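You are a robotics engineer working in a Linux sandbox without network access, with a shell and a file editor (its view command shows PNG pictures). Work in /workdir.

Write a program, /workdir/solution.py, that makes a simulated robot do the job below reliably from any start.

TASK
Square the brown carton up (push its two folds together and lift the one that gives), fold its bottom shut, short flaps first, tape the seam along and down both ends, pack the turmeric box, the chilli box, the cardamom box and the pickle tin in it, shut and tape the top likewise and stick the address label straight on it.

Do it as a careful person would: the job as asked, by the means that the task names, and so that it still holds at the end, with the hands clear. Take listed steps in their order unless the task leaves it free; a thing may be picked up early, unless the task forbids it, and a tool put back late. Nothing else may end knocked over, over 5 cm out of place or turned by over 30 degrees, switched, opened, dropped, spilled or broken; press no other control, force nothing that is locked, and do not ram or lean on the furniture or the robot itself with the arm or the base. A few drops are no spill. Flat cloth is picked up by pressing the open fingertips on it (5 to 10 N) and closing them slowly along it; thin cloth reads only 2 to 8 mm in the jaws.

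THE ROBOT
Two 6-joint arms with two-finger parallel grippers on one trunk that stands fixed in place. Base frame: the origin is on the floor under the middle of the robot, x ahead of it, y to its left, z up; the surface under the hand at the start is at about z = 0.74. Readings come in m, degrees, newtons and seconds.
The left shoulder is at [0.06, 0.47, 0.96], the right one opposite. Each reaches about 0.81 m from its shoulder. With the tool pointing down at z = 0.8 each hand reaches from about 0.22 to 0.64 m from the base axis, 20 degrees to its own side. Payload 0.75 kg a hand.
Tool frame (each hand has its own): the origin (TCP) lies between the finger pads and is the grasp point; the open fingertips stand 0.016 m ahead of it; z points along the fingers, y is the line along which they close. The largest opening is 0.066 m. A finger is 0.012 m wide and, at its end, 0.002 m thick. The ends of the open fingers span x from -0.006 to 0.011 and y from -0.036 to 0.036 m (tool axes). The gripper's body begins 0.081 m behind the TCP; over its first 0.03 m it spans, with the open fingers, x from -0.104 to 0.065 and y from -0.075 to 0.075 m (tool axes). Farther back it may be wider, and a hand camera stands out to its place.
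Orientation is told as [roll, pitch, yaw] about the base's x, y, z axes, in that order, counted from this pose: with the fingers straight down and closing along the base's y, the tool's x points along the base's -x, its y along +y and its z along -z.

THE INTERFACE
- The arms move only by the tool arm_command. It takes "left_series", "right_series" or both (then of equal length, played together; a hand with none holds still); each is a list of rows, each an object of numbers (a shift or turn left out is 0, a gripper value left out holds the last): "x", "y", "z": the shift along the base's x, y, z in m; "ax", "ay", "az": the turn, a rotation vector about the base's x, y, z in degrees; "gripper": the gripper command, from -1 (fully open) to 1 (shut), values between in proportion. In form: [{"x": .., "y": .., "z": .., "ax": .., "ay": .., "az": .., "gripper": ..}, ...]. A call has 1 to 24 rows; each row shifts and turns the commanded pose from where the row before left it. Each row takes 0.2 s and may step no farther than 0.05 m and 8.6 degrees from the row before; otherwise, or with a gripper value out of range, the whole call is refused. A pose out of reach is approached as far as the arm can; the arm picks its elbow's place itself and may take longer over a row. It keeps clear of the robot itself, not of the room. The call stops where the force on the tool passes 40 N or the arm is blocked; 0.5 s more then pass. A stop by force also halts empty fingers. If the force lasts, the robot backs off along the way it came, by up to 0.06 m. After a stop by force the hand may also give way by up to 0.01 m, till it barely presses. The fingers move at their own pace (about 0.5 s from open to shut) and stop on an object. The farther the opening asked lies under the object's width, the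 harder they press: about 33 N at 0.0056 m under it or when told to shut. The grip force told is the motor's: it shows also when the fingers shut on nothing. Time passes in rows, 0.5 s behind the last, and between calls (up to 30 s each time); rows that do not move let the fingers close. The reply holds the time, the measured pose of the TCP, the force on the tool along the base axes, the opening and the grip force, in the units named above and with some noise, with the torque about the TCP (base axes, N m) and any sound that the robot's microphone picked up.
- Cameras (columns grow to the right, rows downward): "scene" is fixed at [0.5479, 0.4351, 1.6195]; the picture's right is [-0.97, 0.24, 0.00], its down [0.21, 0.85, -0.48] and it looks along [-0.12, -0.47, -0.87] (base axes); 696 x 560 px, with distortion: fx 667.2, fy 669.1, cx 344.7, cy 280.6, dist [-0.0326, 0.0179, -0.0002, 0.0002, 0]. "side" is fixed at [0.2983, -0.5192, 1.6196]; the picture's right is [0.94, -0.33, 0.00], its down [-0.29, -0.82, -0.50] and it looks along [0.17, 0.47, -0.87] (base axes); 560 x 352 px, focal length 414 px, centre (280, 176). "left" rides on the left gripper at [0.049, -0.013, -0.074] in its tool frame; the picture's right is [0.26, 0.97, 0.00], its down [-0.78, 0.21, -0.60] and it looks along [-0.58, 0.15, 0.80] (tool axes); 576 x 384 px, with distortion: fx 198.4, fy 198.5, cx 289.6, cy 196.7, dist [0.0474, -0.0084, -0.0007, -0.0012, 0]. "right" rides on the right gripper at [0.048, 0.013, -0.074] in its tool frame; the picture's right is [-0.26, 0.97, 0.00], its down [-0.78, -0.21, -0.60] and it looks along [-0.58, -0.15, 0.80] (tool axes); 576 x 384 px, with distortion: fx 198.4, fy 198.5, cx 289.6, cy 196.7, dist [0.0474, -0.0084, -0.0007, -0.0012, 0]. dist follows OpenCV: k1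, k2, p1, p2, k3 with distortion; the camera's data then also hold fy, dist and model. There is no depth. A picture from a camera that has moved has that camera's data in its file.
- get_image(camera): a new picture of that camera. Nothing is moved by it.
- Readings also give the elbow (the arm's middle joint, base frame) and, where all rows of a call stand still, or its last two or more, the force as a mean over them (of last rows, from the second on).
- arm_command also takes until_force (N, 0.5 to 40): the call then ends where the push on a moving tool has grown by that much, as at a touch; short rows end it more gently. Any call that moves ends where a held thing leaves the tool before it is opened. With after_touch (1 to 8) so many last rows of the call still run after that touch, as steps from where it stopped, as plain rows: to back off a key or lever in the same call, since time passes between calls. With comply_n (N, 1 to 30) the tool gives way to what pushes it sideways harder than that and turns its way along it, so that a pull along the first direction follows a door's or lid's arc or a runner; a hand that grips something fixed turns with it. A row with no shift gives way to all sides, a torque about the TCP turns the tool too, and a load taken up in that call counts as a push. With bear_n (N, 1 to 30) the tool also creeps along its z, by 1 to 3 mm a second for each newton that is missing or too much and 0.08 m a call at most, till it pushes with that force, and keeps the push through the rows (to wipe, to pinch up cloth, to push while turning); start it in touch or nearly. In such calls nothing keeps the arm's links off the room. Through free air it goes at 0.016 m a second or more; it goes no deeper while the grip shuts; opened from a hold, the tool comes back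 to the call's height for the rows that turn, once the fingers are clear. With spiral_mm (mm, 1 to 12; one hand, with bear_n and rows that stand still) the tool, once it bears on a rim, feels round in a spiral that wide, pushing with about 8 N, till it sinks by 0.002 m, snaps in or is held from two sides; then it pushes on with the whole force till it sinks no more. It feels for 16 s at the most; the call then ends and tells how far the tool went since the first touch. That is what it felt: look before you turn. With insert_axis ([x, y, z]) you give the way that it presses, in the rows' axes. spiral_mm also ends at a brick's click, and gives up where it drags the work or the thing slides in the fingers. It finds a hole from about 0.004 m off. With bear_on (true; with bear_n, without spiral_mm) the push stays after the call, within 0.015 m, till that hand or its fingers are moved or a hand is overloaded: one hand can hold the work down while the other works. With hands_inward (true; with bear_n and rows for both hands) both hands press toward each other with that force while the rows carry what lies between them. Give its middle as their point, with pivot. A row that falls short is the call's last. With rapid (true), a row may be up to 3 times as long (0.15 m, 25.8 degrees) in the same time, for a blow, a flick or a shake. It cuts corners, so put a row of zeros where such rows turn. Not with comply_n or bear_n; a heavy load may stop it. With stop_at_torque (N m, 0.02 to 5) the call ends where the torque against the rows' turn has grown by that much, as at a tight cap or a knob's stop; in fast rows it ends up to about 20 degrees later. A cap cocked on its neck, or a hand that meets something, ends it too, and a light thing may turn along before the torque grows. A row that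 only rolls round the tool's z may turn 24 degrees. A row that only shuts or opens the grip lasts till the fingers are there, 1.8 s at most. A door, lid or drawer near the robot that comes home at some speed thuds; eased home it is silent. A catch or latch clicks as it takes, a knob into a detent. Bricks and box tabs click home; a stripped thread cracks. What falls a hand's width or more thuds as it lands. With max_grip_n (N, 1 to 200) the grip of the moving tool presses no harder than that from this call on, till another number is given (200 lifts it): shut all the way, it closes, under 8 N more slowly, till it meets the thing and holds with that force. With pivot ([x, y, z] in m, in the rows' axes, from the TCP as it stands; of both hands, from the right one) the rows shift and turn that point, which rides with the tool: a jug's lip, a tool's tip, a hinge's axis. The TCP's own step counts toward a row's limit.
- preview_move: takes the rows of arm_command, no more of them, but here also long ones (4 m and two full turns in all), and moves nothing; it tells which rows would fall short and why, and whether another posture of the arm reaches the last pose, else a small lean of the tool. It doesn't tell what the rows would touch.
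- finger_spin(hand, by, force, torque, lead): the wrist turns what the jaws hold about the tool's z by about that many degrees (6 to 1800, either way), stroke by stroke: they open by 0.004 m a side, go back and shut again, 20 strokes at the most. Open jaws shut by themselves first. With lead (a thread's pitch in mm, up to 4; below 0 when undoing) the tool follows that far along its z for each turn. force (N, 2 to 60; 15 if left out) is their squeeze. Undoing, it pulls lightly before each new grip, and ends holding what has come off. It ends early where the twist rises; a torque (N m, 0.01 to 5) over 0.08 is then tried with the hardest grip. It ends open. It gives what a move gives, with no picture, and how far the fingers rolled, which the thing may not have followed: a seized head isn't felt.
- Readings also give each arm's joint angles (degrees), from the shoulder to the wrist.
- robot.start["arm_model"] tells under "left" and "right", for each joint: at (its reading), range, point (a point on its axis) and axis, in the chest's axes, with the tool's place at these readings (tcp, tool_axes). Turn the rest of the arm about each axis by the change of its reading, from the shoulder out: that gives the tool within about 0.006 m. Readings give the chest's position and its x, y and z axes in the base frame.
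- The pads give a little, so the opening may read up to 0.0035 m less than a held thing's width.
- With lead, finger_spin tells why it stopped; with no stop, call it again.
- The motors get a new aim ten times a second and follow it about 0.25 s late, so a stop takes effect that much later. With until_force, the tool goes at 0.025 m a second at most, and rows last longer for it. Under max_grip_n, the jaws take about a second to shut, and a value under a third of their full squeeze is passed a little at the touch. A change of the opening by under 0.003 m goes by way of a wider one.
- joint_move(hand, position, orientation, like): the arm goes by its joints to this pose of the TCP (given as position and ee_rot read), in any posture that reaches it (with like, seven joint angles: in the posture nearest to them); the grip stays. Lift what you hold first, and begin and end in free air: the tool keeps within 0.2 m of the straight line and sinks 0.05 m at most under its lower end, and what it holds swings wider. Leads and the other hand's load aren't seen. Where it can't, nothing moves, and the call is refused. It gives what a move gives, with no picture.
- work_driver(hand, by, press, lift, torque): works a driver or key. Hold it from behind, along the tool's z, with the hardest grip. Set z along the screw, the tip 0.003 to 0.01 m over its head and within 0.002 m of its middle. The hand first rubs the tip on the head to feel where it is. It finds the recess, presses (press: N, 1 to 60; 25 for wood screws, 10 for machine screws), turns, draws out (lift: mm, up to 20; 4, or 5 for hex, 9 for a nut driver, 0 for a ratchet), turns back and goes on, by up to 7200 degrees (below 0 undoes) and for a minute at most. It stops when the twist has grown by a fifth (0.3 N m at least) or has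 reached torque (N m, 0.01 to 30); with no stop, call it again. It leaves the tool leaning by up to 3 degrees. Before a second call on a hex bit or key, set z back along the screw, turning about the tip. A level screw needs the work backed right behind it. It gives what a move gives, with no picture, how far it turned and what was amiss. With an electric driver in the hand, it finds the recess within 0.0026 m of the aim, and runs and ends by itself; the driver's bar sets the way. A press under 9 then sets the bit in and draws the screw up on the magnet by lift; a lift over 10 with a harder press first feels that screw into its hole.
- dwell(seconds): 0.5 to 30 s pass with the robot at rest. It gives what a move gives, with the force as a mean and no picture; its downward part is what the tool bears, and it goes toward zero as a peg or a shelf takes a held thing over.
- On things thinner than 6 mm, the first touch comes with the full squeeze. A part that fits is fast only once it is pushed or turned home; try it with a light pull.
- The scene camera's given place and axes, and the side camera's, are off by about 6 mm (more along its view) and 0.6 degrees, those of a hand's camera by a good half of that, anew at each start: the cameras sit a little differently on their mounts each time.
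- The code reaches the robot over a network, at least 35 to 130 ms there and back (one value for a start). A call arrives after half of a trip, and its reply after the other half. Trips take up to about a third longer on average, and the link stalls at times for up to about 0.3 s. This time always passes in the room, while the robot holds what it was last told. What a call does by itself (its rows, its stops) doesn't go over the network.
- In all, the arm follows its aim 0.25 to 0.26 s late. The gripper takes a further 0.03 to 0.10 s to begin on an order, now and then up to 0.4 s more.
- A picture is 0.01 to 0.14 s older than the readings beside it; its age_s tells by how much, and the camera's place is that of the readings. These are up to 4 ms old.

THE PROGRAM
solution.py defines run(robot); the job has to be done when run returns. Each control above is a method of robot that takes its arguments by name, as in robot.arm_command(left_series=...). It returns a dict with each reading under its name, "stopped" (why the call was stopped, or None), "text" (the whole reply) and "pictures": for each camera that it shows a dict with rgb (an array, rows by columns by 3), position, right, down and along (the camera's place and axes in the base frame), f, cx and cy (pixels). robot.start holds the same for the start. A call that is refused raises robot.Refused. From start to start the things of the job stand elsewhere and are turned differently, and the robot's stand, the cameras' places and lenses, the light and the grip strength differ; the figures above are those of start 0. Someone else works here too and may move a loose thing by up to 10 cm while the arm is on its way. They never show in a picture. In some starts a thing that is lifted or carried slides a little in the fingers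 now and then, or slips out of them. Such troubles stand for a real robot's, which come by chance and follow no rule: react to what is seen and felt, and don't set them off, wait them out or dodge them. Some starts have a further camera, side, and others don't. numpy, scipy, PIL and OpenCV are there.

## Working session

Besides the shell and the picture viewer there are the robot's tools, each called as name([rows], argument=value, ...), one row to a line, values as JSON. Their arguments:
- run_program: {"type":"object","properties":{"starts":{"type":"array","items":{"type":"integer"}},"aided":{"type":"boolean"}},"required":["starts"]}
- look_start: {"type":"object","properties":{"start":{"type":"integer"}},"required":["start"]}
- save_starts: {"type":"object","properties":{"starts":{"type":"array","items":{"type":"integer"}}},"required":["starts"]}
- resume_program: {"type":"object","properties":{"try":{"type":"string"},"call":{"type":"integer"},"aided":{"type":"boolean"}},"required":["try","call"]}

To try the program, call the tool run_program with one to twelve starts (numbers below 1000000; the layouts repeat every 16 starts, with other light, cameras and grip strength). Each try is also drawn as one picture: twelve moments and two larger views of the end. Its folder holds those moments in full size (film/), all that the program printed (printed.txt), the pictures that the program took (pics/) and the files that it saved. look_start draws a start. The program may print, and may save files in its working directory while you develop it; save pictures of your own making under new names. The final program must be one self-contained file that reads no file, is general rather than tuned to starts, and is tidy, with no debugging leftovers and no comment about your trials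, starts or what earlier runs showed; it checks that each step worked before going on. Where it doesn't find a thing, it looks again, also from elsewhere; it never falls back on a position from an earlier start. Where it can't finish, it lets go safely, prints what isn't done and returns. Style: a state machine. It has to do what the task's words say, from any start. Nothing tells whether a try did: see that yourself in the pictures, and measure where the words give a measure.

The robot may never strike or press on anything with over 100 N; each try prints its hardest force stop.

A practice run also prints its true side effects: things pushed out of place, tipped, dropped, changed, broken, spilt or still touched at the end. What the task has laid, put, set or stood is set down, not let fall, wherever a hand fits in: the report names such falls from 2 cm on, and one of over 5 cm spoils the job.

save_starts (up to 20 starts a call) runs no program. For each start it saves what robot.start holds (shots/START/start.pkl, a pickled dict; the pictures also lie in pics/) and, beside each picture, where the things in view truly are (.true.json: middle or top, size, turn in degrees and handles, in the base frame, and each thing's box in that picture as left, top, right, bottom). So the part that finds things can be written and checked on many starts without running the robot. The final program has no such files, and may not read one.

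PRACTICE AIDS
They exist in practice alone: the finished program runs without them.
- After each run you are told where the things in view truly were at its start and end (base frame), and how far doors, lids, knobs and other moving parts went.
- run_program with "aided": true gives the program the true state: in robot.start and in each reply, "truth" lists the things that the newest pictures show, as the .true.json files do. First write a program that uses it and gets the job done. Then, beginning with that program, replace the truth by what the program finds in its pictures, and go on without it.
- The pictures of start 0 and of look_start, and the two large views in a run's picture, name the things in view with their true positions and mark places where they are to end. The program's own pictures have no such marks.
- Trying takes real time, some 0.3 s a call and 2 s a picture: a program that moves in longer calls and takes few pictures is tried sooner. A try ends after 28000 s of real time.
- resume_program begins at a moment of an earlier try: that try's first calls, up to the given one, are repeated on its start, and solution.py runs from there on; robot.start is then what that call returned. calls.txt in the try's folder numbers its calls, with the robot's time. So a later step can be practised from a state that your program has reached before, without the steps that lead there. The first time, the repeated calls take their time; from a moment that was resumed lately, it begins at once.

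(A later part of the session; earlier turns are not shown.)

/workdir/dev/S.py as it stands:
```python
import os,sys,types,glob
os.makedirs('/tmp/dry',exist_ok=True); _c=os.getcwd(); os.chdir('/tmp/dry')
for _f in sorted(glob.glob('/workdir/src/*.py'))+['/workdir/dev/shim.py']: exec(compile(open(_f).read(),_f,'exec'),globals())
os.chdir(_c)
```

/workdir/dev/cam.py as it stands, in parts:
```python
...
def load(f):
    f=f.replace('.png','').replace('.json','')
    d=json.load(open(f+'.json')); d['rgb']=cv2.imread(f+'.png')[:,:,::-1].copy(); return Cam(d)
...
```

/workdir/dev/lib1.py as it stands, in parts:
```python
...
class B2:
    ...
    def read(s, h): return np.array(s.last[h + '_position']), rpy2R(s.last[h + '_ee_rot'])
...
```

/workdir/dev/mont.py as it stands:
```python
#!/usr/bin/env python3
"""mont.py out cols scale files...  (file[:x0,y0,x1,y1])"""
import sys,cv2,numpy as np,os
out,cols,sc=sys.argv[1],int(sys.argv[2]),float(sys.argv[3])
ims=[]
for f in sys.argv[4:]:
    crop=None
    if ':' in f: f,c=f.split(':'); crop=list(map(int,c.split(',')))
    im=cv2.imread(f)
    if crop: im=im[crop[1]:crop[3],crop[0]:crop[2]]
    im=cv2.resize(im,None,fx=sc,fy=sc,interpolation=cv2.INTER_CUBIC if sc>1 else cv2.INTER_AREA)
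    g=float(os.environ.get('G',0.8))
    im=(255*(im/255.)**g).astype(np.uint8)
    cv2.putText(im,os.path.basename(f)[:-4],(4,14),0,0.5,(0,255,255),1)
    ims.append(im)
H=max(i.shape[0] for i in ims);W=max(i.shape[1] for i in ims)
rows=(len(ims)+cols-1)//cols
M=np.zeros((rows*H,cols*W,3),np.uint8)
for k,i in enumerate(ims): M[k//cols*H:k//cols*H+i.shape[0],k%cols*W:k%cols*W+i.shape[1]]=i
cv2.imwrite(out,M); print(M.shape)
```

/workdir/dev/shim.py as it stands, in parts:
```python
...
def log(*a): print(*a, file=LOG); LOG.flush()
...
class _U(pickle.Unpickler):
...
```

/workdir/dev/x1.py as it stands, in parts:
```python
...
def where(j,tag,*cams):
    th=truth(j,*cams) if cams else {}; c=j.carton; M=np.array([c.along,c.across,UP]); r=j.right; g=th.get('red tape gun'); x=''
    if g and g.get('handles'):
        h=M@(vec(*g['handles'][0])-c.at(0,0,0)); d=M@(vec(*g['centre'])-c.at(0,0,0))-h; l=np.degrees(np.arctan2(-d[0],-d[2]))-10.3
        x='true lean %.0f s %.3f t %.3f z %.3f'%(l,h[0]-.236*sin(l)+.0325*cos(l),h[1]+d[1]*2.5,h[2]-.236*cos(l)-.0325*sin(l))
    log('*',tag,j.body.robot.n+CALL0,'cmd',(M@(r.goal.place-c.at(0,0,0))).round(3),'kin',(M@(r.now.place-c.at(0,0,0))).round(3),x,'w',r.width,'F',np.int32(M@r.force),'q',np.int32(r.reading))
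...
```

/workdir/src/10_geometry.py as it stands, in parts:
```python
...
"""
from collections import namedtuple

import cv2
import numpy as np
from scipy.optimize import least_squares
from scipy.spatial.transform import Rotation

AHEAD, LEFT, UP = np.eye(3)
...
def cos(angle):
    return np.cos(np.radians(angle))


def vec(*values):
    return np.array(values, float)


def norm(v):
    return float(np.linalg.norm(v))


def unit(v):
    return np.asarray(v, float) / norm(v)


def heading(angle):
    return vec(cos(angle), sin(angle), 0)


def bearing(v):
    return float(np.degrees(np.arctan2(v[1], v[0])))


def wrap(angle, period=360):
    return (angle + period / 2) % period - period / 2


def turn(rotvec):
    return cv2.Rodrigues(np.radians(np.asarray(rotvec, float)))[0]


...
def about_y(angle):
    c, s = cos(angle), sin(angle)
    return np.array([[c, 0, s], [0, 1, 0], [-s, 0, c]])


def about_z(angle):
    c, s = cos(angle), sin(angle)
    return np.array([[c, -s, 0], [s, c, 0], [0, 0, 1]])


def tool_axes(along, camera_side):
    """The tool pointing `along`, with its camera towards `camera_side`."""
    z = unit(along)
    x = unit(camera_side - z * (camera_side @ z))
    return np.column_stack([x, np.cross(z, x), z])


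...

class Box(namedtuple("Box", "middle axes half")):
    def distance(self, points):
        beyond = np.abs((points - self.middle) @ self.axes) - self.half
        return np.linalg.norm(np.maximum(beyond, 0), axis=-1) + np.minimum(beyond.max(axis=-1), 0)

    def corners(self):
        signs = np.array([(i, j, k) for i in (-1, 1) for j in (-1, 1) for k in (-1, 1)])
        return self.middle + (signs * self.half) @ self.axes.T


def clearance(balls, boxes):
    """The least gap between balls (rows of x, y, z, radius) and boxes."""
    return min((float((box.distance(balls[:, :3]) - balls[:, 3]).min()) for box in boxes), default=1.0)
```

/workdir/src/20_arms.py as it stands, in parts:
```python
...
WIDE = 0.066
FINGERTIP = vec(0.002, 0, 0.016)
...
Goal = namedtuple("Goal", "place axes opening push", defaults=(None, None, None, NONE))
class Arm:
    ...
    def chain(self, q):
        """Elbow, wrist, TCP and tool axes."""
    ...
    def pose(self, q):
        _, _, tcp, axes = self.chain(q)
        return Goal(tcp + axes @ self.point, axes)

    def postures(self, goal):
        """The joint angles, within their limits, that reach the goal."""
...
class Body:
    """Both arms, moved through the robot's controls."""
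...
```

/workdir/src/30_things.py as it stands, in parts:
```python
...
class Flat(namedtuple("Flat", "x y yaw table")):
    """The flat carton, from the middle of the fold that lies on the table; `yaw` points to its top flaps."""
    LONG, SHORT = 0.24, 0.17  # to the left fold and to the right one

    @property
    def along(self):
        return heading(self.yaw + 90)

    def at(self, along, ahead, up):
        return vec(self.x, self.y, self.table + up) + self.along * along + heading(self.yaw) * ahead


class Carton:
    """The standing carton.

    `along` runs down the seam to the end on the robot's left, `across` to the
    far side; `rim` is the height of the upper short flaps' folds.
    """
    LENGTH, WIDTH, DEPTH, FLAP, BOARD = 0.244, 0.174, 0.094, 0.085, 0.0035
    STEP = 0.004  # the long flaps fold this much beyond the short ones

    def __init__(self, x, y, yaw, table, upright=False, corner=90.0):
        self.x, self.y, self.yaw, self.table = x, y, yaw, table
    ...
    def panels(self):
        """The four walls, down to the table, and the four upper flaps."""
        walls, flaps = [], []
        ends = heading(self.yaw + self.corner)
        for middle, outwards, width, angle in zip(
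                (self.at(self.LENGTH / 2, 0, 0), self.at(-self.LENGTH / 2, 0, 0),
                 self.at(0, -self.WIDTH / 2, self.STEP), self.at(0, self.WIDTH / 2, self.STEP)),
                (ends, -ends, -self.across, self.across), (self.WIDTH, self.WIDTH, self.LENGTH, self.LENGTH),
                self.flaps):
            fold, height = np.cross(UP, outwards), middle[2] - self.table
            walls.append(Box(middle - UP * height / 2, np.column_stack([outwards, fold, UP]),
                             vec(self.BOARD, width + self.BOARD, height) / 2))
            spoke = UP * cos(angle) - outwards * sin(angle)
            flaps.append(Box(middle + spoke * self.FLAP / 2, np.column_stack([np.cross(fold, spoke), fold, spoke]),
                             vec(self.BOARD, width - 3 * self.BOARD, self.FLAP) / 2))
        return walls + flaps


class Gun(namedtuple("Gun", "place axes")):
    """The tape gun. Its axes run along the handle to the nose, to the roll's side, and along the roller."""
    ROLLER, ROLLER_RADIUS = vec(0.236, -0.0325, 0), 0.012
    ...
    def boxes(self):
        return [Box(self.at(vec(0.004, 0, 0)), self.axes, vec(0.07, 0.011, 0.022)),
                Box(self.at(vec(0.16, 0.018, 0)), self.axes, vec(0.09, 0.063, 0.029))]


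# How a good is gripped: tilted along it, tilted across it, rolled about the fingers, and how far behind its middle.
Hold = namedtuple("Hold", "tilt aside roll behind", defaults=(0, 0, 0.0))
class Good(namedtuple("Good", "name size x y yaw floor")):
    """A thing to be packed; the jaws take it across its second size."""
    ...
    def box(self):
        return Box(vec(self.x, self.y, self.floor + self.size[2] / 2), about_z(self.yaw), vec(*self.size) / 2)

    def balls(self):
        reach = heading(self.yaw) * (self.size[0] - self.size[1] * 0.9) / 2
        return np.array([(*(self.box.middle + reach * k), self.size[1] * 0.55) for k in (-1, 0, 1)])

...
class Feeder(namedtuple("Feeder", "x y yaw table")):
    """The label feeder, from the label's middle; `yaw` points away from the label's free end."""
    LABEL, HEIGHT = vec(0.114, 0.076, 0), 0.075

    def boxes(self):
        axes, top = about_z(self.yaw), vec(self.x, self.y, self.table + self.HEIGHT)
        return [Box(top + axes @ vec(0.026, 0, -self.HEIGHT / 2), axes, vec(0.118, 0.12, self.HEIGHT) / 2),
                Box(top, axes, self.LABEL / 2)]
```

```bash
cd /workdir && G=1 python3 dev/mont.py v/a.png 4 .62 $(for i in $(seq 16 31); do echo shots/$i/pics/000_scene.png; done); python3 - <<'P'
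import pickle,numpy as np,json
np.set_printoptions(precision=2,suppress=True)
for s in list(range(0,4))+list(range(16,32)):
    S=pickle.load(open(f'/workdir/shots/{s}/start.pkl','rb')); P=S['pictures']
    print(s,*[(P[c]['position'].round(2).tolist(),int(P[c]['f']),P[c]['rgb'].shape[:2]) for c in ('scene','side') if c in P],P['left']['f'],P['left']['rgb'].shape[:2],S['chest position'],[t['foot_top_z'][0] for t in json.load(open(f'/workdir/shots/{s}/pics/000_scene.true.json'))['things'] if 'box' in t['name']][:1])
P
```

```text
(1388, 1728, 3)
0 ([0.55, 0.44, 1.62], 667, (560, 696)) ([0.3, -0.52, 1.62], 414, (352, 560)) 198.4 (384, 576) [-0.0, -0.0001, 0.9602] [0.74]
1 ([0.25, -0.79, 1.48], 514, (560, 696)) ([0.13, -1.13, 2.18], 483, (352, 560)) 198.4 (384, 576) [0.0, 0.0, 0.9601] [0.74]
2 ([0.19, -0.68, 1.53], 638, (560, 696)) ([-0.04, -1.16, 2.05], 483, (352, 560)) 198.4 (384, 576) [0.0003, -0.0002, 0.96] [0.74]
3 ([0.34, -0.57, 1.53], 644, (560, 696)) ([0.54, 0.66, 1.53], 412, (352, 560)) 198.4 (384, 576) [0.0, -0.0001, 0.9601] [0.74]
16 ([0.25, -0.72, 1.41], 626, (560, 696)) ([0.62, 0.7, 1.85], 483, (352, 560)) 198.4 (384, 576) [-0.0001, 0.0002, 0.96] [0.74]
17 ([0.01, 0.31, 1.55], 585, (560, 696)) ([-0.38, 0.68, 2.07], 483, (352, 560)) 198.4 (384, 576) [0.0001, -0.0, 0.9599] [0.74]
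18 ([0.24, -0.7, 1.53], 623, (560, 696)) ([0.2, 0.54, 1.43], 426, (352, 560)) 198.4 (384, 576) [-0.0, 0.0, 0.9599] [0.74]
19 ([0.35, -0.58, 1.53], 602, (560, 696)) ([0.76, 0.59, 1.53], 414, (352, 560)) 198.4 (384, 576) [0.0001, 0.0001, 0.96] [0.74]
20 ([-0.01, 0.67, 1.7], 561, (560, 696)) ([-0.35, 1.07, 2.24], 483, (352, 560)) 198.4 (384, 576) [-0.0001, 0.0, 0.9602] [0.74]
21 ([-0.0, 0.76, 2.1], 629, (560, 696)) ([0.06, -0.63, 2.1], 483, (352, 560)) 198.4 (384, 576) [-0.0001, -0.0002, 0.9599] [0.74]
22 ([0.16, 0.38, 1.61], 592, (560, 696)) ([0.81, 0.58, 1.43], 419, (352, 560)) 198.4 (384, 576) [-0.0, -0.0, 0.96] [0.74]
23 ([0.36, 0.68, 1.36], 592, (560, 696)) ([0.08, -0.58, 1.61], 483, (352, 560)) 198.4 (384, 576) [-0.0, 0.0001, 0.96] [0.74]
24 ([0.22, 0.58, 1.38], 617, (560, 696)) ([0.03, 1.19, 1.76], 483, (352, 560)) 198.4 (384, 576) [-0.0, -0.0001, 0.96] [0.74]
25 ([0.02, -1.1, 1.59], 723, (560, 696)) ([0.19, 0.54, 1.93], 477, (352, 560)) 198.4 (384, 576) [0.0001, -0.0, 0.9599] [0.74]
26 ([0.27, -0.83, 1.37], 579, (560, 696)) ([0.77, 0.54, 1.44], 426, (352, 560)) 198.4 (384, 576) [-0.0, -0.0002, 0.96] [0.74]
27 ([0.14, 0.69, 1.37], 632, (560, 696)) ([0.13, -0.7, 1.37], 399, (352, 560)) 198.4 (384, 576) [0.0, -0.0, 0.9599] [0.74]
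28 ([0.26, -0.7, 1.59], 643, (560, 696)) ([0.81, 0.31, 1.55], 483, (352, 560)) 198.4 (384, 576) [-0.0, 0.0001, 0.96] [0.74]
29 ([0.28, -0.69, 1.48], 604, (560, 696)) ([0.59, -1.14, 2.12], 483, (352, 560)) 198.4 (384, 576) [0.0, -0.0002, 0.9601] [0.74]
30 ([-0.09, 0.6, 1.77], 723, (560, 696)) ([-0.44, 0.96, 2.33], 483, (352, 560)) 198.4 (384, 576) [-0.0001, 0.0001, 0.9599] [0.74]
31 ([-0.42, -0.57, 2.17], 723, (560, 696)) ([0.71, -0.52, 1.58], 352, (352, 560)) 198.4 (384, 576) [-0.0001, -0.0, 0.9598] [0.74]
```

View /workdir/v/a.png

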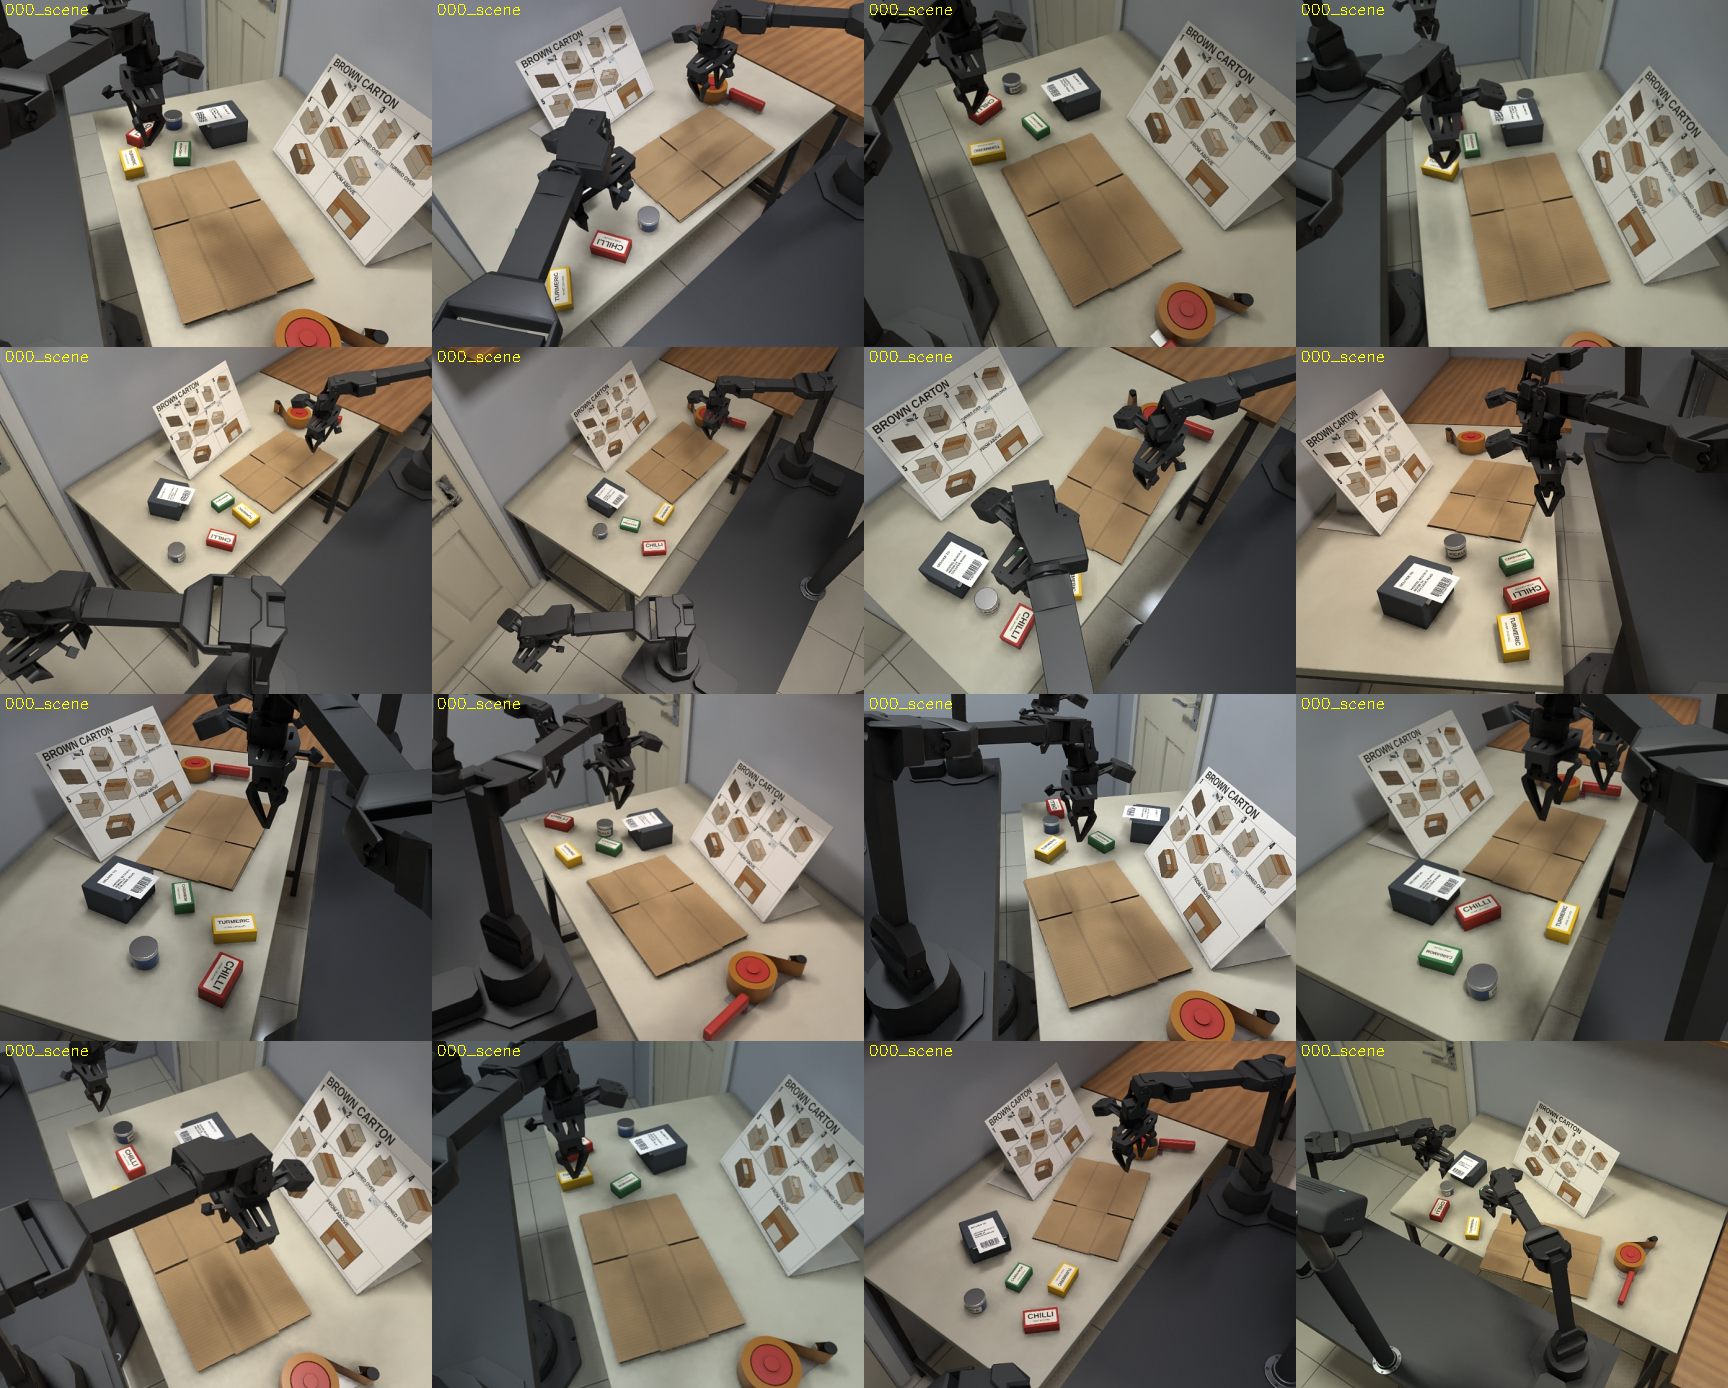

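```bash
cd /workdir && cat > src/40_sight.py <<'P'
# ---------------------------------------------------------------- sight

def ramp(value, low, high):
    return np.clip((value - low) / (high - low), 0, 1)


# How well a colour fits each kind, from 0 to 1. It is given by its logarithmic brightness, its
# red over green and its green over blue, each less that of the table.
KINDS = {
    "card": lambda v, r, y: (ramp(r * 0.65 + y * 0.75, 0.09, 0.19) * ramp(r, 0.02, 0.07) * ramp(r, 0.6, 0.5)
                             * ramp(y, 0.9, 0.7) * ramp(v, -1.9, -1.6)),
    "tape": lambda v, r, y: ramp(r * 0.5 + y * 0.85, 0.36, 0.5) * ramp(r, 0.85, 0.7) * ramp(r, 0.1, 0.2),
    "red": lambda v, r, y: ramp(r - 0.6 * np.maximum(y, 0), 0.2, 0.55) * ramp(v, -2.6, -2.3),
    "yellow": lambda v, r, y: ramp(y - 1.8 * np.maximum(r, 0), 0.1, 0.45) * ramp(r, -0.15, -0.05) * ramp(v, -2.2, -1.9),
    "green": lambda v, r, y: ramp(-r, 0.12, 0.35) * ramp(y, -0.2, -0.05) * ramp(v, -2.4, -2.1),
    "blue": lambda v, r, y: ramp(-r - y, 0.55, 0.85) * ramp(-y, 0.3, 0.45) * ramp(v, -2.3, -2.0),
    "steel": lambda v, r, y: ramp(-y - r * 0.5, 0.06, 0.16),
    "paper": lambda v, r, y: ramp(v, -0.65, -0.3) * ramp(r * 0.65 + y * 0.75, 0.14, 0.02),
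    "dark": lambda v, r, y: ramp(-v, 0.45, 0.75) * ramp(r * 0.65 + y * 0.75, 0.06, -0.02) * ramp(r, -0.5, -0.35)
    * ramp(y, -0.65, -0.5),
    "table": lambda v, r, y: ramp(np.hypot(r, y), 0.12, 0.07) * ramp(v, -0.6, -0.4),
}

Marks = namedtuple("Marks", "solid local pixels normals sigma tried")


class Camera:
    """How a camera truly sits, as a shift and turn in its own axes, and the table's colour in it."""
    SPREAD = vec(0.006, 0.006, 0.01, 0.6, 0.6, 0.6)

    def __init__(self, name, arm=None):
        self.name, self.arm = name, arm
        self.seat, self.white = np.zeros(6), None
        self.spread = self.SPREAD * (0.6 if arm else 1)


class View:
    """One picture."""

    def __init__(self, camera, picture, table):
        self.camera = camera
        self.rgb = np.asarray(picture["rgb"], np.float32)
        self.given = vec(*picture["position"]), np.column_stack([picture[k] for k in ("right", "down", "along")])
        self.focal = vec(picture["f"], picture.get("fy", picture["f"]))
        self.centre = vec(picture["cx"], picture["cy"])
        self.lens = vec(*picture.get("dist", np.zeros(5)))
        if camera.arm:
            self.angles, self.opening = camera.arm.reading, camera.arm.width
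            self.hand_as_read = camera.arm.chain(self.angles)[2:]
        self.locate()
        if camera.white is None:
            camera.white = self.table_colour(table)

    def locate(self):
        """Work out the true place and axes from the present calibration."""
        place, axes = self.given
        if self.camera.arm:
            self.hand = self.camera.arm.chain(self.angles + self.camera.arm.offset)[2:]
            twist = self.hand[1] @ self.hand_as_read[1].T
            place, axes = self.hand[0] + twist @ (place - self.hand_as_read[0]), twist @ axes
        self.place, self.axes = place + axes @ self.camera.seat[:3], axes @ turn(self.camera.seat[3:])

    def project(self, points):
        seen = (points - self.place) @ self.axes
        x, y = np.moveaxis(seen[..., :2] / np.maximum(seen[..., 2:], 1e-3), -1, 0)
        k1, k2, p1, p2, k3 = self.lens
        r2 = np.minimum(x * x + y * y, 4)
        gain, xy = 1 + r2 * (k1 + r2 * (k2 + r2 * k3)), np.clip(x * y, -2, 2)
        return self.centre + self.focal * np.stack([x * gain + 2 * p1 * xy + p2 * (r2 + 2 * np.minimum(x * x, 4)),
                                                    y * gain + 2 * p2 * xy + p1 * (r2 + 2 * np.minimum(y * y, 4))], -1)

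    def holds(self, pixels, margin=3):
        return np.all((pixels > margin) & (pixels < vec(*self.rgb.shape[1::-1]) - 1 - margin), axis=-1)

    def colours(self, pixels):
        """The colours at a table of pixel places."""
        return cv2.remap(self.rgb, np.clip(pixels, -9, 9999).astype(np.float32), None, cv2.INTER_LINEAR,
                         borderMode=cv2.BORDER_REPLICATE)

    def likeness(self, kind, colours):
        red, green, blue = np.moveaxis(np.log(colours + 6) - self.camera.white, -1, 0)
        return KINDS[kind]((red + green + blue) / 3, red - green, green - blue)

    def table_colour(self, table):
        """The commonest light, pale colour where the table is to be expected."""
        x, y = np.meshgrid(np.arange(0.34, 0.6, 0.008), np.arange(-0.7, 0.35, 0.012))
        pixels = self.project(np.dstack([x, y, np.full(x.shape, table)]))
        colours = np.log(cv2.blur(self.colours(pixels), (2, 2))[self.holds(pixels)] + 6)
        tints = colours - colours.mean(axis=1, keepdims=True)
        pale = np.ptp(tints, axis=1) < np.percentile(np.ptp(tints, axis=1)[colours[:, 2] > np.percentile(colours[:, 2], 75)], 50) + 0.12
        chosen = pale & (colours[:, 2] > np.percentile(colours[:, 2], 90) - 0.3)
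        if np.mean(colours[chosen].max(axis=1) < np.log(256)) > 0.1:
            chosen &= colours.max(axis=1) < np.log(256)
        return np.median(tints[chosen], axis=0) + np.median(colours[chosen].mean(axis=1))

    def outline(self, solids):
        """Points on the outline of the coloured solids: solid, place in it, place, tangent and way out."""
        found = []
        for index, (kind, solid) in enumerate(solids):
            spacing = max(0.003, 4 * norm(solid.middle - self.place) / self.focal[0], solid.half.max() / 15)
            local, tangents = solid.outline(self.place, spacing)
            points = solid.at(local)
            out = np.cross(tangents, points - self.place)
            out *= (np.sign(np.sum(out * (points - solid.middle), axis=1)) / np.linalg.norm(out, axis=1))[:, None]
            free = self.holds(self.project(points))
            for other_kind, other in solids:
                if other is not solid and other_kind == kind:
                    free &= ~other.hit(self.place, points + out * 0.001)
            found.append((np.full(free.sum(), index), local[free], points[free], tangents[free], out[free]))
        return [np.concatenate(column) for column in zip(*found)]

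    def find_edges(self, solids, reach):
        """Look across the solids' outline, as far as `reach`, for where their colour ends."""
        solid, local, points, tangents, out = self.outline(solids)
        if not len(solid):
            return Marks(solid, local, local[:, :2], local[:, :2], local[:, 0], 0)
        pixels = self.project(points)
        normals = (self.project(points + tangents * 1e-4) - pixels)[:, ::-1] * vec(1, -1)
        normals /= np.linalg.norm(normals, axis=1, keepdims=True) + 1e-12
        scale = np.sum((self.project(points + out * 1e-4) - pixels) * normals, axis=1) / 1e-4
        normals, scale = normals * np.sign(scale)[:, None], np.abs(scale)
        stride = normals * np.maximum(0.5, reach * scale / 12)[:, None]
        colours = self.colours(pixels[:, None] + np.arange(-18, 19)[:, None] * stride[:, None])
        like, dark = np.zeros(colours.shape[:2]), self.likeness("dark", colours)
        kinds = np.array([kind for kind, _ in solids])[solid]
        for kind in set(kinds):
            like[kinds == kind] = self.likeness(kind, colours[kinds == kind])
        steps = np.arange(-12, 13)
        fall = np.stack([like[:, k + 13:k + 18].mean(axis=1) - like[:, k + 19:k + 24].mean(axis=1) for k in steps], 1)
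        best = np.argmax(fall - np.abs(steps) / 60, axis=1)
        rows, window = np.arange(len(best))[:, None], best[:, None] + np.arange(13)
        near = colours[rows, window]
        contrast = near[:, :4].mean(axis=1) - near[:, -4:].mean(axis=1)
        slope = np.maximum(np.einsum("nkc,nc->nk", near[:, 1:-3] - near[:, 3:-1], contrast), 0) ** 2 + 1e-6
        pixels = pixels + stride * (steps[best] + slope @ np.arange(-4, 5) / slope.sum(axis=1))[:, None]
        clear = np.where(kinds == "paper", dark[:, 12:17].mean(axis=1) < 0.8, dark[:, 12:25].mean(axis=1) < 0.25)
        good = (fall[rows[:, 0], best] > 0.4) & self.holds(pixels)
        good &= (kinds == "paper") | (dark[rows, window[:, 8:]].mean(axis=1) < 0.4)
        return Marks(solid[good], local[good], pixels[good], normals[good], np.hypot(0.5, scale[good] * 0.0008),
                     int(np.sum(clear | good)))

    def misfit(self, solids, marks):
        """How far the solids' outline lies from the marks, in standard errors."""
        middles, spans = (np.array(column)[marks.solid] for column in zip(*[(s.middle, s.axes * s.half) for _, s in solids]))
        pixels = self.project(middles + np.einsum("nij,nj->ni", spans, marks.local))
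        return np.sum((pixels - marks.pixels) * marks.normals, axis=1) / marks.sigma


Fit = namedtuple("Fit", "values doubt support count")


def fit(build, start, spread, views, reaches):
    """Adjust the values that `build` makes coloured solids from, till their outlines lie on edges in the views.

    `support` is the share of the outline in plain view that then lies on an edge.
    """
    start, spread = np.asarray(start, float), np.asarray(spread, float)
    moved = np.zeros(len(start))
    for reach in reaches:
        solids = build(start + moved * spread)
        marks = [view.find_edges(solids, reach) for view in views]

        def misfit(change):
            changed = build(start + (moved + change) * spread)
            return np.concatenate([view.misfit(changed, m) for view, m in zip(views, marks)])
        errors, change = misfit(0), np.zeros(len(start))
        slopes = np.column_stack([(misfit(d) - errors) / 0.01 for d in np.eye(len(start)) * 0.01])
        for tolerance in np.geomspace(reach / 0.0015, max(1.5, reach / 0.008), 6):
            weights = 0.15 / (1 + ((errors + slopes @ change) / tolerance) ** 2) ** 2
            normal = (slopes.T * weights) @ slopes + np.eye(len(start))
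            change = -np.linalg.solve(normal, (slopes.T * weights) @ errors + moved)
        moved += change
    count = int(np.sum(np.abs(errors + slopes @ change) < 2.5))
    return Fit(start + moved * spread, np.sqrt(np.diag(np.linalg.inv(normal))) * spread,
               count / (sum(m.tried for m in marks) + 5), count)


P
python3 - <<'P'
s=open('/workdir/src/10_geometry.py').read()
a=s.index('class Box('); b=s.index('def clearance')
s=s[:a]+'''@lru_cache(maxsize=None)
def prism(sides):
    """The edges of the unit prism: their ends, and the outward normals of the two faces that meet there."""
    faces = [heading(360 * k / sides) for k in range(sides)]
    corners = [heading(360 * (k + 0.5) / sides) / cos(180 / sides) for k in range(sides)]
    edges = [(corners[k - 1] + up, corners[k] + up, faces[k], up) for k in range(sides) for up in (UP, -UP)]
    return np.array(edges + [(corners[k - 1] - UP, corners[k - 1] + UP, faces[k - 1], faces[k]) for k in range(sides)])


class Box(namedtuple("Box", "middle axes half sides", defaults=(4,))):
    """A box, or with many sides a cylinder about its third axis."""

    def at(self, local):
        return self.middle + (local * self.half) @ self.axes.T

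    def local(self, points):
        return (points - self.middle) @ self.axes / self.half

    def distance(self, points):
        beyond = np.abs((points - self.middle) @ self.axes) - self.half
        return np.linalg.norm(np.maximum(beyond, 0), axis=-1) + np.minimum(beyond.max(axis=-1), 0)

    def hit(self, eye, points):
        """Whether the rays from the eye through the points meet the box."""
        start = self.local(eye)
        way = self.local(points) - start + 1e-12
        near, far = np.sort([(-1 - start) / way, (1 - start) / way], axis=0)
        return np.maximum(near.max(axis=-1), 0) < far.min(axis=-1)

    def outline(self, eye, spacing):
        """Local places along the outline that the eye sees, and its directions there."""
        edges = prism(self.sides)
        facing = edges[:, 2:] @ self.local(eye) > 1
        starts, ends = np.moveaxis(edges[facing[:, 0] != facing[:, 1], :2], 1, 0)
        ways = self.at(ends) - self.at(starts)
        lengths = np.linalg.norm(ways, axis=1)
        run = np.arange(spacing / 2, lengths.sum(), spacing)
        edge = np.searchsorted(np.cumsum(lengths), run)
        left = (np.cumsum(lengths)[edge] - run) / lengths[edge]
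        return ends[edge] + (starts - ends)[edge] * left[:, None], ways[edge] / lengths[edge, None]


'''+s[b:]
s=s.replace('from collections import namedtuple\n','from collections import namedtuple\nfrom functools import lru_cache\n').replace('from scipy.optimize import least_squares\n','')
open('/workdir/src/10_geometry.py','w').write(s)
P
cat > dev/V.py <<'P'
exec(open('/workdir/dev/S.py').read())
def start_of(s): return pickle.load(open(f'/workdir/shots/{s}/start.pkl','rb'))
def truth_of(s):
    T={}
    for ss in (s,s%16,s%16+16):
        for f in glob.glob(f'/workdir/shots/{ss}/pics/*.true.json'):
            for t in json.load(open(f))['things']: T.setdefault(t['name'],t)
    return T
PAL={'table':(90,90,90),'dark':(0,0,0),'steel':(0,200,200),'card':(170,120,60),'tape':(255,130,0),'red':(255,0,0),'yellow':(255,255,0),'green':(0,255,0),'blue':(0,0,255)}
def classes(v,kinds=('table','steel','dark','card','tape','red','yellow','green','blue')):
    o=np.full(v.rgb.shape,200.,np.float32)
    for k in kinds: a=v.likeness(k,v.rgb)[...,None]; o=o*(1-a)+a*vec(*PAL[k])
    return o
def tile(ims,cols,out='/workdir/v/a.png',sc=1):
    ims=[cv2.resize(np.float32(i),None,fx=sc,fy=sc,interpolation=cv2.INTER_AREA) for i in ims]; H=max(i.shape[0] for i in ims);W=max(i.shape[1] for i in ims); M=np.zeros(((len(ims)+cols-1)//cols*H,cols*W,3),np.uint8)
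    for k,i in enumerate(ims): M[k//cols*H:k//cols*H+i.shape[0],k%cols*W:k%cols*W+i.shape[1]]=np.clip(i,0,255)
    cv2.imwrite(out,M[:,:,::-1]); print(M.shape)
def draw(v,solids,reach=.004,sc=2,crop=None):
    im=np.uint8(255*(np.clip(cv2.resize(v.rgb,None,fx=sc,fy=sc,interpolation=cv2.INTER_CUBIC),0,255)/255)**.8).copy(); P=v.project(v.outline(solids)[2])
    for p in P: cv2.circle(im,tuple(np.int32((p+.5)*sc)),1,(0,0,255),-1)
    for p in v.find_edges(solids,reach).pixels: cv2.circle(im,tuple(np.int32((p+.5)*sc)),1,(255,0,255),-1)
    if crop and len(P):
        c=(P.min(0)+P.max(0))/2*sc; h=max(np.ptp(P,axis=0).max()*sc/2+15*sc,30); im=cv2.resize(cv2.getRectSubPix(im,(int(2*h),int(2*h)),tuple(map(float,c))),(crop,crop),interpolation=cv2.INTER_AREA)
    elif crop: im=cv2.resize(im,(crop,crop),interpolation=cv2.INTER_AREA)
    return im
P
cat > dev/v1.py <<'P'
exec(open('/workdir/dev/V.py').read())
ims=[]
for s,c in [(0,'scene'),(7,'side'),(17,'scene'),(21,'scene'),(23,'scene'),(29,'scene'),(6,'side'),(0,'left'),(3,'left'),(18,'left'),(23,'right'),(25,'left')]:
    class R: start=start_of(s)
    b=Body(R,None); cam=Camera(c,getattr(b,c,None)); v=View(cam,R.start['pictures'][c],.74); print(s,c,np.exp(cam.white).round()); ims.append(classes(v))
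tile(ims,4,sc=.62)
P
python3 dev/v1.py
```

```text
0 scene [148. 146. 133.]
7 side [219. 217. 206.]
17 scene [179. 173. 162.]
21 scene [197. 185. 162.]
23 scene [197. 184. 160.]
29 scene [161. 165. 152.]
6 side [145. 136. 115.]
0 left [173. 168. 152.]
3 left [179. 175. 155.]
18 left [223. 217. 190.]
23 right [214. 199. 175.]
25 left [237. 230. 204.]
(1041, 1728, 3)
```

View /workdir/v/a.png

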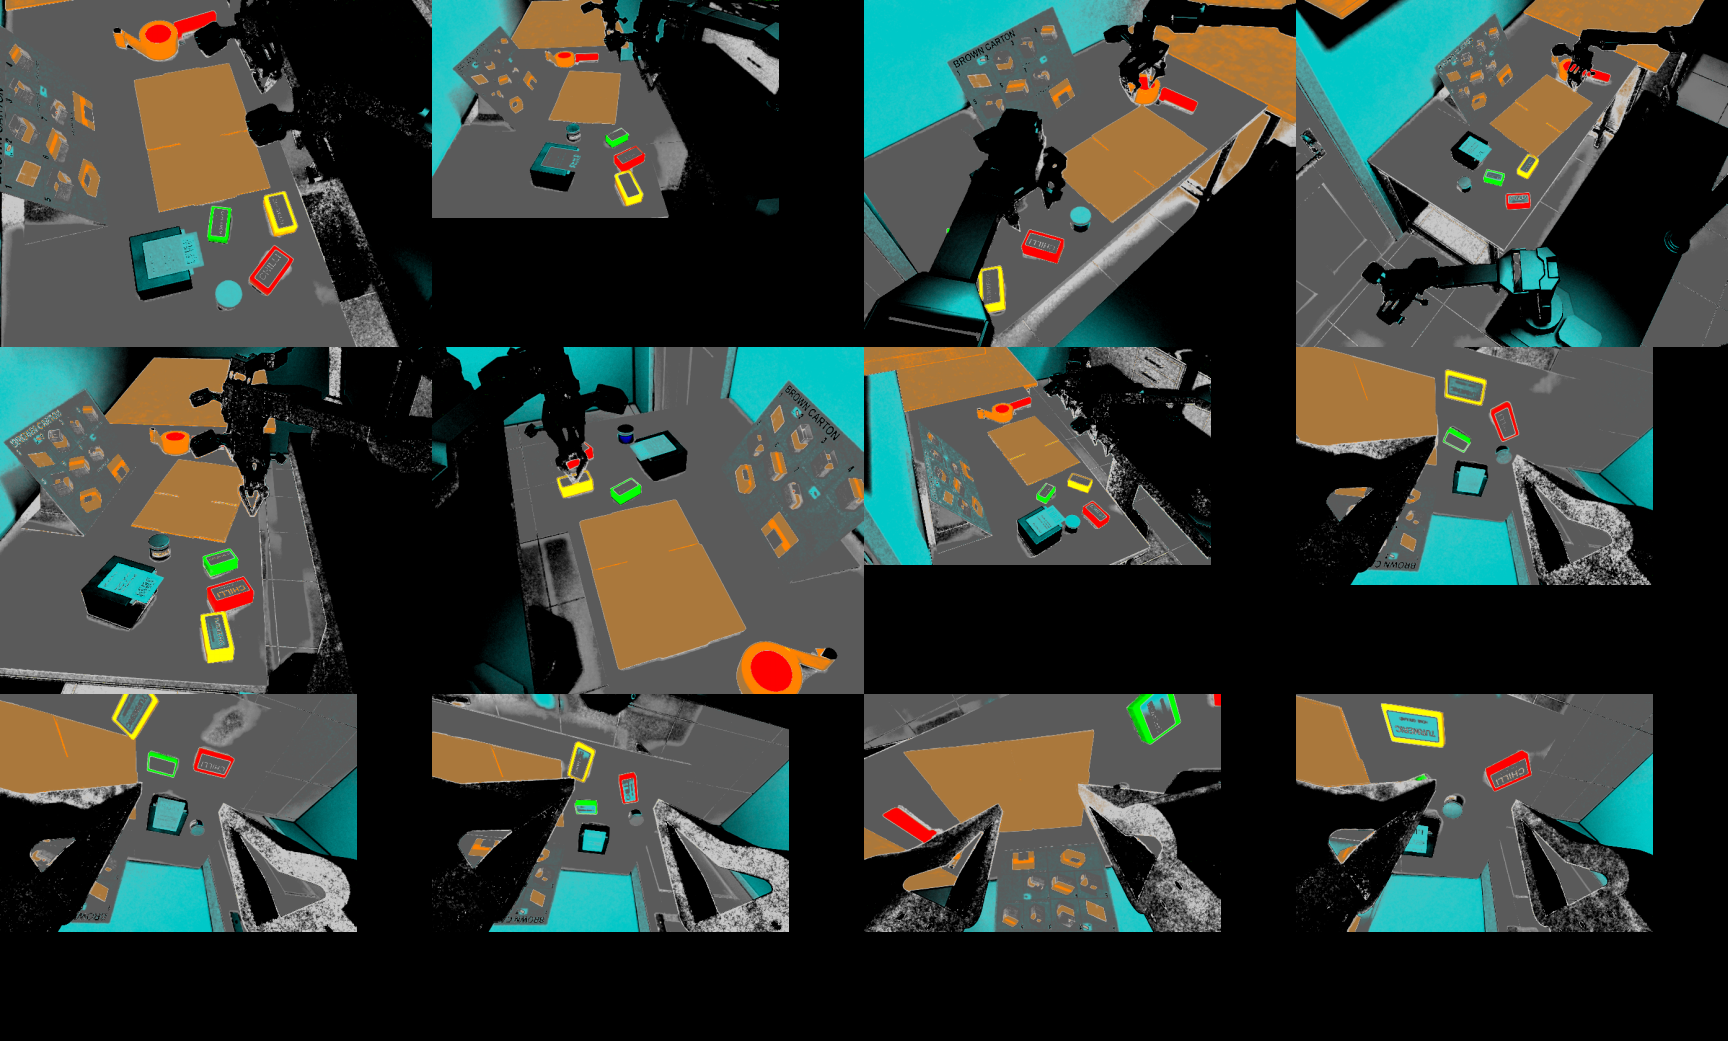

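```bash
cd /workdir && python3 - <<'P'
s=open('src/30_things.py').read()
s=s.replace('''heading(self.yaw) * ahead

''','''heading(self.yaw) * ahead

    def solids(self):
        """The two panels that lie on the table and the two on top of them, each with its flaps."""
        found = []
        for (a, low), (b, high), half in self.PANELS:
            start, end = self.at(a, 0, low), self.at(b, 0, high)
            way, ahead = unit(end - start), heading(self.yaw)
            found.append(("card", Box((start + end) / 2, np.column_stack([ahead, way, np.cross(ahead, way)]),
                                      vec(half, norm(end - start) / 2, Carton.BOARD / 2))))
        return found

''',1).replace('''to the right one
''','''to the right one
    PANELS = (((0, 0.002), (0.24, 0.002), 0.1365), ((-0.17, 0.008), (0, 0.002), 0.1325),
              ((0.07, 0.012), (0.24, 0.006), 0.1325), ((-0.17, 0.012), (0.07, 0.012), 0.1365))
''',1)
s=s.replace('''        return walls + flaps
''','''        return walls + flaps

    def solids(self):
        return [("card", panel) for panel in self.panels()]
''')
s=s.replace('''    def balls(self):
        reach''','''    def solids(self):
        return [(GOODS[self.name][0], self.box)]

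    def balls(self):
        reach''')
s=s.replace('''about_z(self.yaw), vec(*self.size) / 2)
''','''about_z(self.yaw), vec(*self.size) / 2,
                   24 if self.name == "pickle tin" else 4)
''')
s=s.replace('''# How a good is gripped''','''GOODS = {"turmeric box": ("yellow", (0.09, 0.05, 0.034)), "chilli box": ("red", (0.09, 0.05, 0.034)),
         "cardamom box": ("green", (0.075, 0.045, 0.03)), "pickle tin": ("tin", (0.056, 0.056, 0.042))}

# How a good is gripped''')
s=s.replace('''                Box(top, axes, self.LABEL / 2)]
''','''                Box(top, axes, self.LABEL / 2)]

    def solids(self):
        return [("paper", self.boxes()[1])]
''').replace("vec(0.114, 0.076, 0), 0.075","vec(0.114, 0.076, 0.0002), 0.075")
open('src/30_things.py','w').write(s)
P
cat >> dev/V.py <<'P'
def true_things(s):
    T=truth_of(s); o={}
    t=T.get('brown carton')
    if t: c=vec(*t['centre']); yaw=t['yaw']+90; b=c-heading(yaw+90)*.12
    else: t=T['brown carton left wall']; yaw=wrap(bearing(vec(*t['centre'])-T['brown carton back wall']['centre'])-90); b=vec(*t['centre'])-heading(yaw+90)*.155
    o['flat']=Flat(b[0],b[1],yaw,.74)
    for n in GOODS: t=T[n]; o[n]=Good(n,GOODS[n][1],*t['centre'][:2],t['yaw'],.74)
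    t=T['address label']; o['feeder']=Feeder(*t['centre'][:2],t['yaw']+90,.74)
    return o
def shots(run):
    f=open(glob.glob(f'/workdir/runs/{run}')[0]+'/shots.pkl','rb'); o=[]
    while True:
        try: s=_U(f).load()
        except Exception: return o
        s['pic']['rgb']=cv2.imdecode(s['pic']['rgb'],1); o.append(s)
P
cat > dev/d1.py <<'P'
exec(open('/workdir/dev/V.py').read())
import re
rng=np.random.default_rng(int(sys.argv[2])); name=sys.argv[1]
S=start_of(0)
class R: start=S
b=Body(R,None); arm=getattr(b,name); cam=Camera(name,arm); v=View(cam,S['pictures'][name],.74)
t0,A0=v.hand_as_read; mp=A0.T@(v.given[0]-t0); mA=A0.T@v.given[1]
Q=[vec(*map(float,m.split())) for f in ('043','047','048') for l in open(glob.glob(f'/workdir/runs/{f}*/log.txt')[0]) if l.startswith('   '+name[0]+' ') for m in re.findall(r'q \[(.*?)\]',l)]
Q=[q for q in {tuple(np.round(q/8)):q for q in Q}.values() if q[1]>-25]
JW=np.vstack([np.column_stack([(arm.pose(q+d*.1).place-arm.pose(q).place)/.1 for d in np.eye(6)]) for q in Q]); W=JW.T@JW/len(Q)
lay=[true_things(s) for s in (0,3,5,10)]
spread=np.r_[1.3,1.3,1.3,2.7,2.7,2.7,cam.spread,.002,.002,.3]
def info(q,L):
    v.angles=q; t,A=v.hand_as_read=arm.chain(q)[2:]; v.given=t+A@mp,A@mA; arm.offset=np.zeros(6); cam.seat=np.zeros(6); v.locate()
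    sol=sum((x.solids() for k,x in L.items() if k!='pickle tin'),[]); _,_,P,T,O=v.outline(sol); px=v.project(P)
    ok=(px[:,1]<135+(px[:,0]-288)*(.15 if name=='left' else -.15))|((np.abs(px[:,0]-288)<50+(px[:,1]-160)*.5))
    P,T,O,px=P[ok],T[ok],O[ok],px[ok]
    if ok.sum()<40: return None
    n=(v.project(P+T*1e-4)-px)[:,::-1]*vec(1,-1); n/=np.linalg.norm(n,axis=1,keepdims=True); sg=np.hypot(.5,np.sum((v.project(P+O*1e-4)-px)*n,1)*8); J=[]
    for d in np.diag(spread)*.01:
        arm.offset=d[:6]; cam.seat=d[6:12]; v.locate(); c=vec(.45,-.1,0); J.append(np.sum((v.project((P-c)@about_z(d[14]).T+c+vec(d[12],d[13],0))-px)*n,1)/sg/.01)
    J=np.array(J).T; H=J.T@J*.15
    N=np.diag(1/(np.r_[[.0007]*3,[.15]*3]/cam.spread)**2)   # per-view nuisance
    return H-H[:,6:12]@np.linalg.solve(H[6:12,6:12]+N,H[6:12])
C=[]
while len(C)<500:
    eye=vec(rng.uniform(.25,.52),rng.uniform(-.62,-.12) if name=='right' else rng.uniform(-.05,.4),rng.uniform(.93,1.15)); tg=vec(.46,rng.uniform(-.4,-.05) if name=='right' else rng.uniform(-.25,.2),.74)
    d=unit(tg-eye); A=tool_axes(d,rng.normal(size=3))@about_y(15); g=Goal(eye-A@mp+A@FINGERTIP,A); arm.offset=np.zeros(6)
    for q in arm.postures(g):
        q=np.round(q); B=arm.balls(q,WIDE)
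        if not(25<q[4]<112 and abs(q[3])<110 and abs(q[5])<140 and q[2]>42) or (B[:,2]-B[:,3]).min()<.88 or (B[:,0]+B[:,3]).max()>.58: continue
        if (name=='right' and (B[:,1]+B[:,3]).max()>-.1) or (name=='left' and (B[:,1]-B[:,3]).min()<-.04): continue
        I=[info(q,L) for L in lay]
        if all(i is not None for i in I): C.append((q,np.array(I)))
def cost(idx):
    H=sum(C[i][1] for i in idx)+np.eye(15); Cv=np.linalg.inv(H)[:,:6,:6]*np.outer(spread[:6],spread[:6]); return np.sqrt(np.einsum('ij,kij->k',W,Cv)).mean()*1e3
for n in (4,6,8):
    idx=[]
    for k in range(n): idx.append(min(range(len(C)),key=lambda i:cost(idx+[i])))
    for it in range(2*n): idx.pop(0); idx.append(min((i for i in range(len(C)) if i not in idx),key=lambda i:cost(idx+[i])))
    print(name,n,round(cost(idx),2))
import itertools
o=min(itertools.permutations(idx),key=lambda p:sum(np.abs(a-b).max() for a,b in zip([Body.REST]+[C[i][0] for i in p],[C[i][0] for i in p]+[Body.REST])))
arm.offset=np.zeros(6)
for i in o: print(tuple(int(x) for x in C[i][0]),arm.pose(C[i][0]).place.round(2),arm.pose(C[i][0]).axes[:,2].round(2))
P
(OMP_NUM_THREADS=1 python3 dev/d1.py left 1 > /tmp/l.txt 2>&1 &  OMP_NUM_THREADS=1 python3 dev/d1.py right 1; wait; cat /tmp/l.txt)
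```

```text
right 4 1.95
right 6 1.77
right 8 1.68
(34, -1, 122, 37, 33, 46) [ 0.37 -0.18  0.93] [ 0.23  0.55 -0.8 ]
(-41, -31, 162, 71, 49, 138) [ 0.31 -0.48  0.92] [ 0.72  0.32 -0.62]
(-64, 10, 143, 57, 89, 89) [ 0.29 -0.52  0.92] [ 0.54  0.8  -0.26]
(-49, 17, 126, 60, 91, 84) [ 0.36 -0.53  0.93] [ 0.38  0.88 -0.29]
(66, -1, 126, -51, 56, -7) [ 0.32 -0.22  0.93] [ 0.65 -0.12 -0.75]
(65, -4, 123, -48, 44, -105) [ 0.33 -0.16  0.96] [ 0.64  0.15 -0.76]
(30, 31, 65, -8, 91, -79) [ 0.49 -0.26  0.94] [-0.04 -0.18 -0.98]
(-20, 24, 93, 45, 92, -85) [ 0.46 -0.45  0.94] [-0.09  0.78 -0.61]
left 4 2.12
left 6 1.95
left 8 1.87
(70, -13, 142, -86, 29, -69) [0.28 0.16 0.95] [ 0.68 -0.45 -0.58]
(75, 13, 116, -65, 50, -76) [0.32 0.1  0.91] [ 0.75 -0.11 -0.66]
(76, 22, 102, -65, 45, -83) [0.32 0.01 0.91] [ 0.72 -0.25 -0.64]
(7, 19, 106, 63, 62, -137) [0.47 0.25 0.92] [ 0.06 -0.8  -0.6 ]
(39, 47, 46, 2, 91, -32) [0.48 0.12 0.89] [-0.08  0.02 -1.  ]
(61, 11, 99, -2, 32, 13) [0.32 0.01 0.97] [ 0.31 -0.53 -0.79]
(-4, 21, 115, 77, 71, 100) [0.46 0.3  0.92] [ 0.14 -0.91 -0.38]
(-6, 22, 96, 66, 86, 80) [0.48 0.32 0.99] [-0.03 -0.92 -0.39]
```

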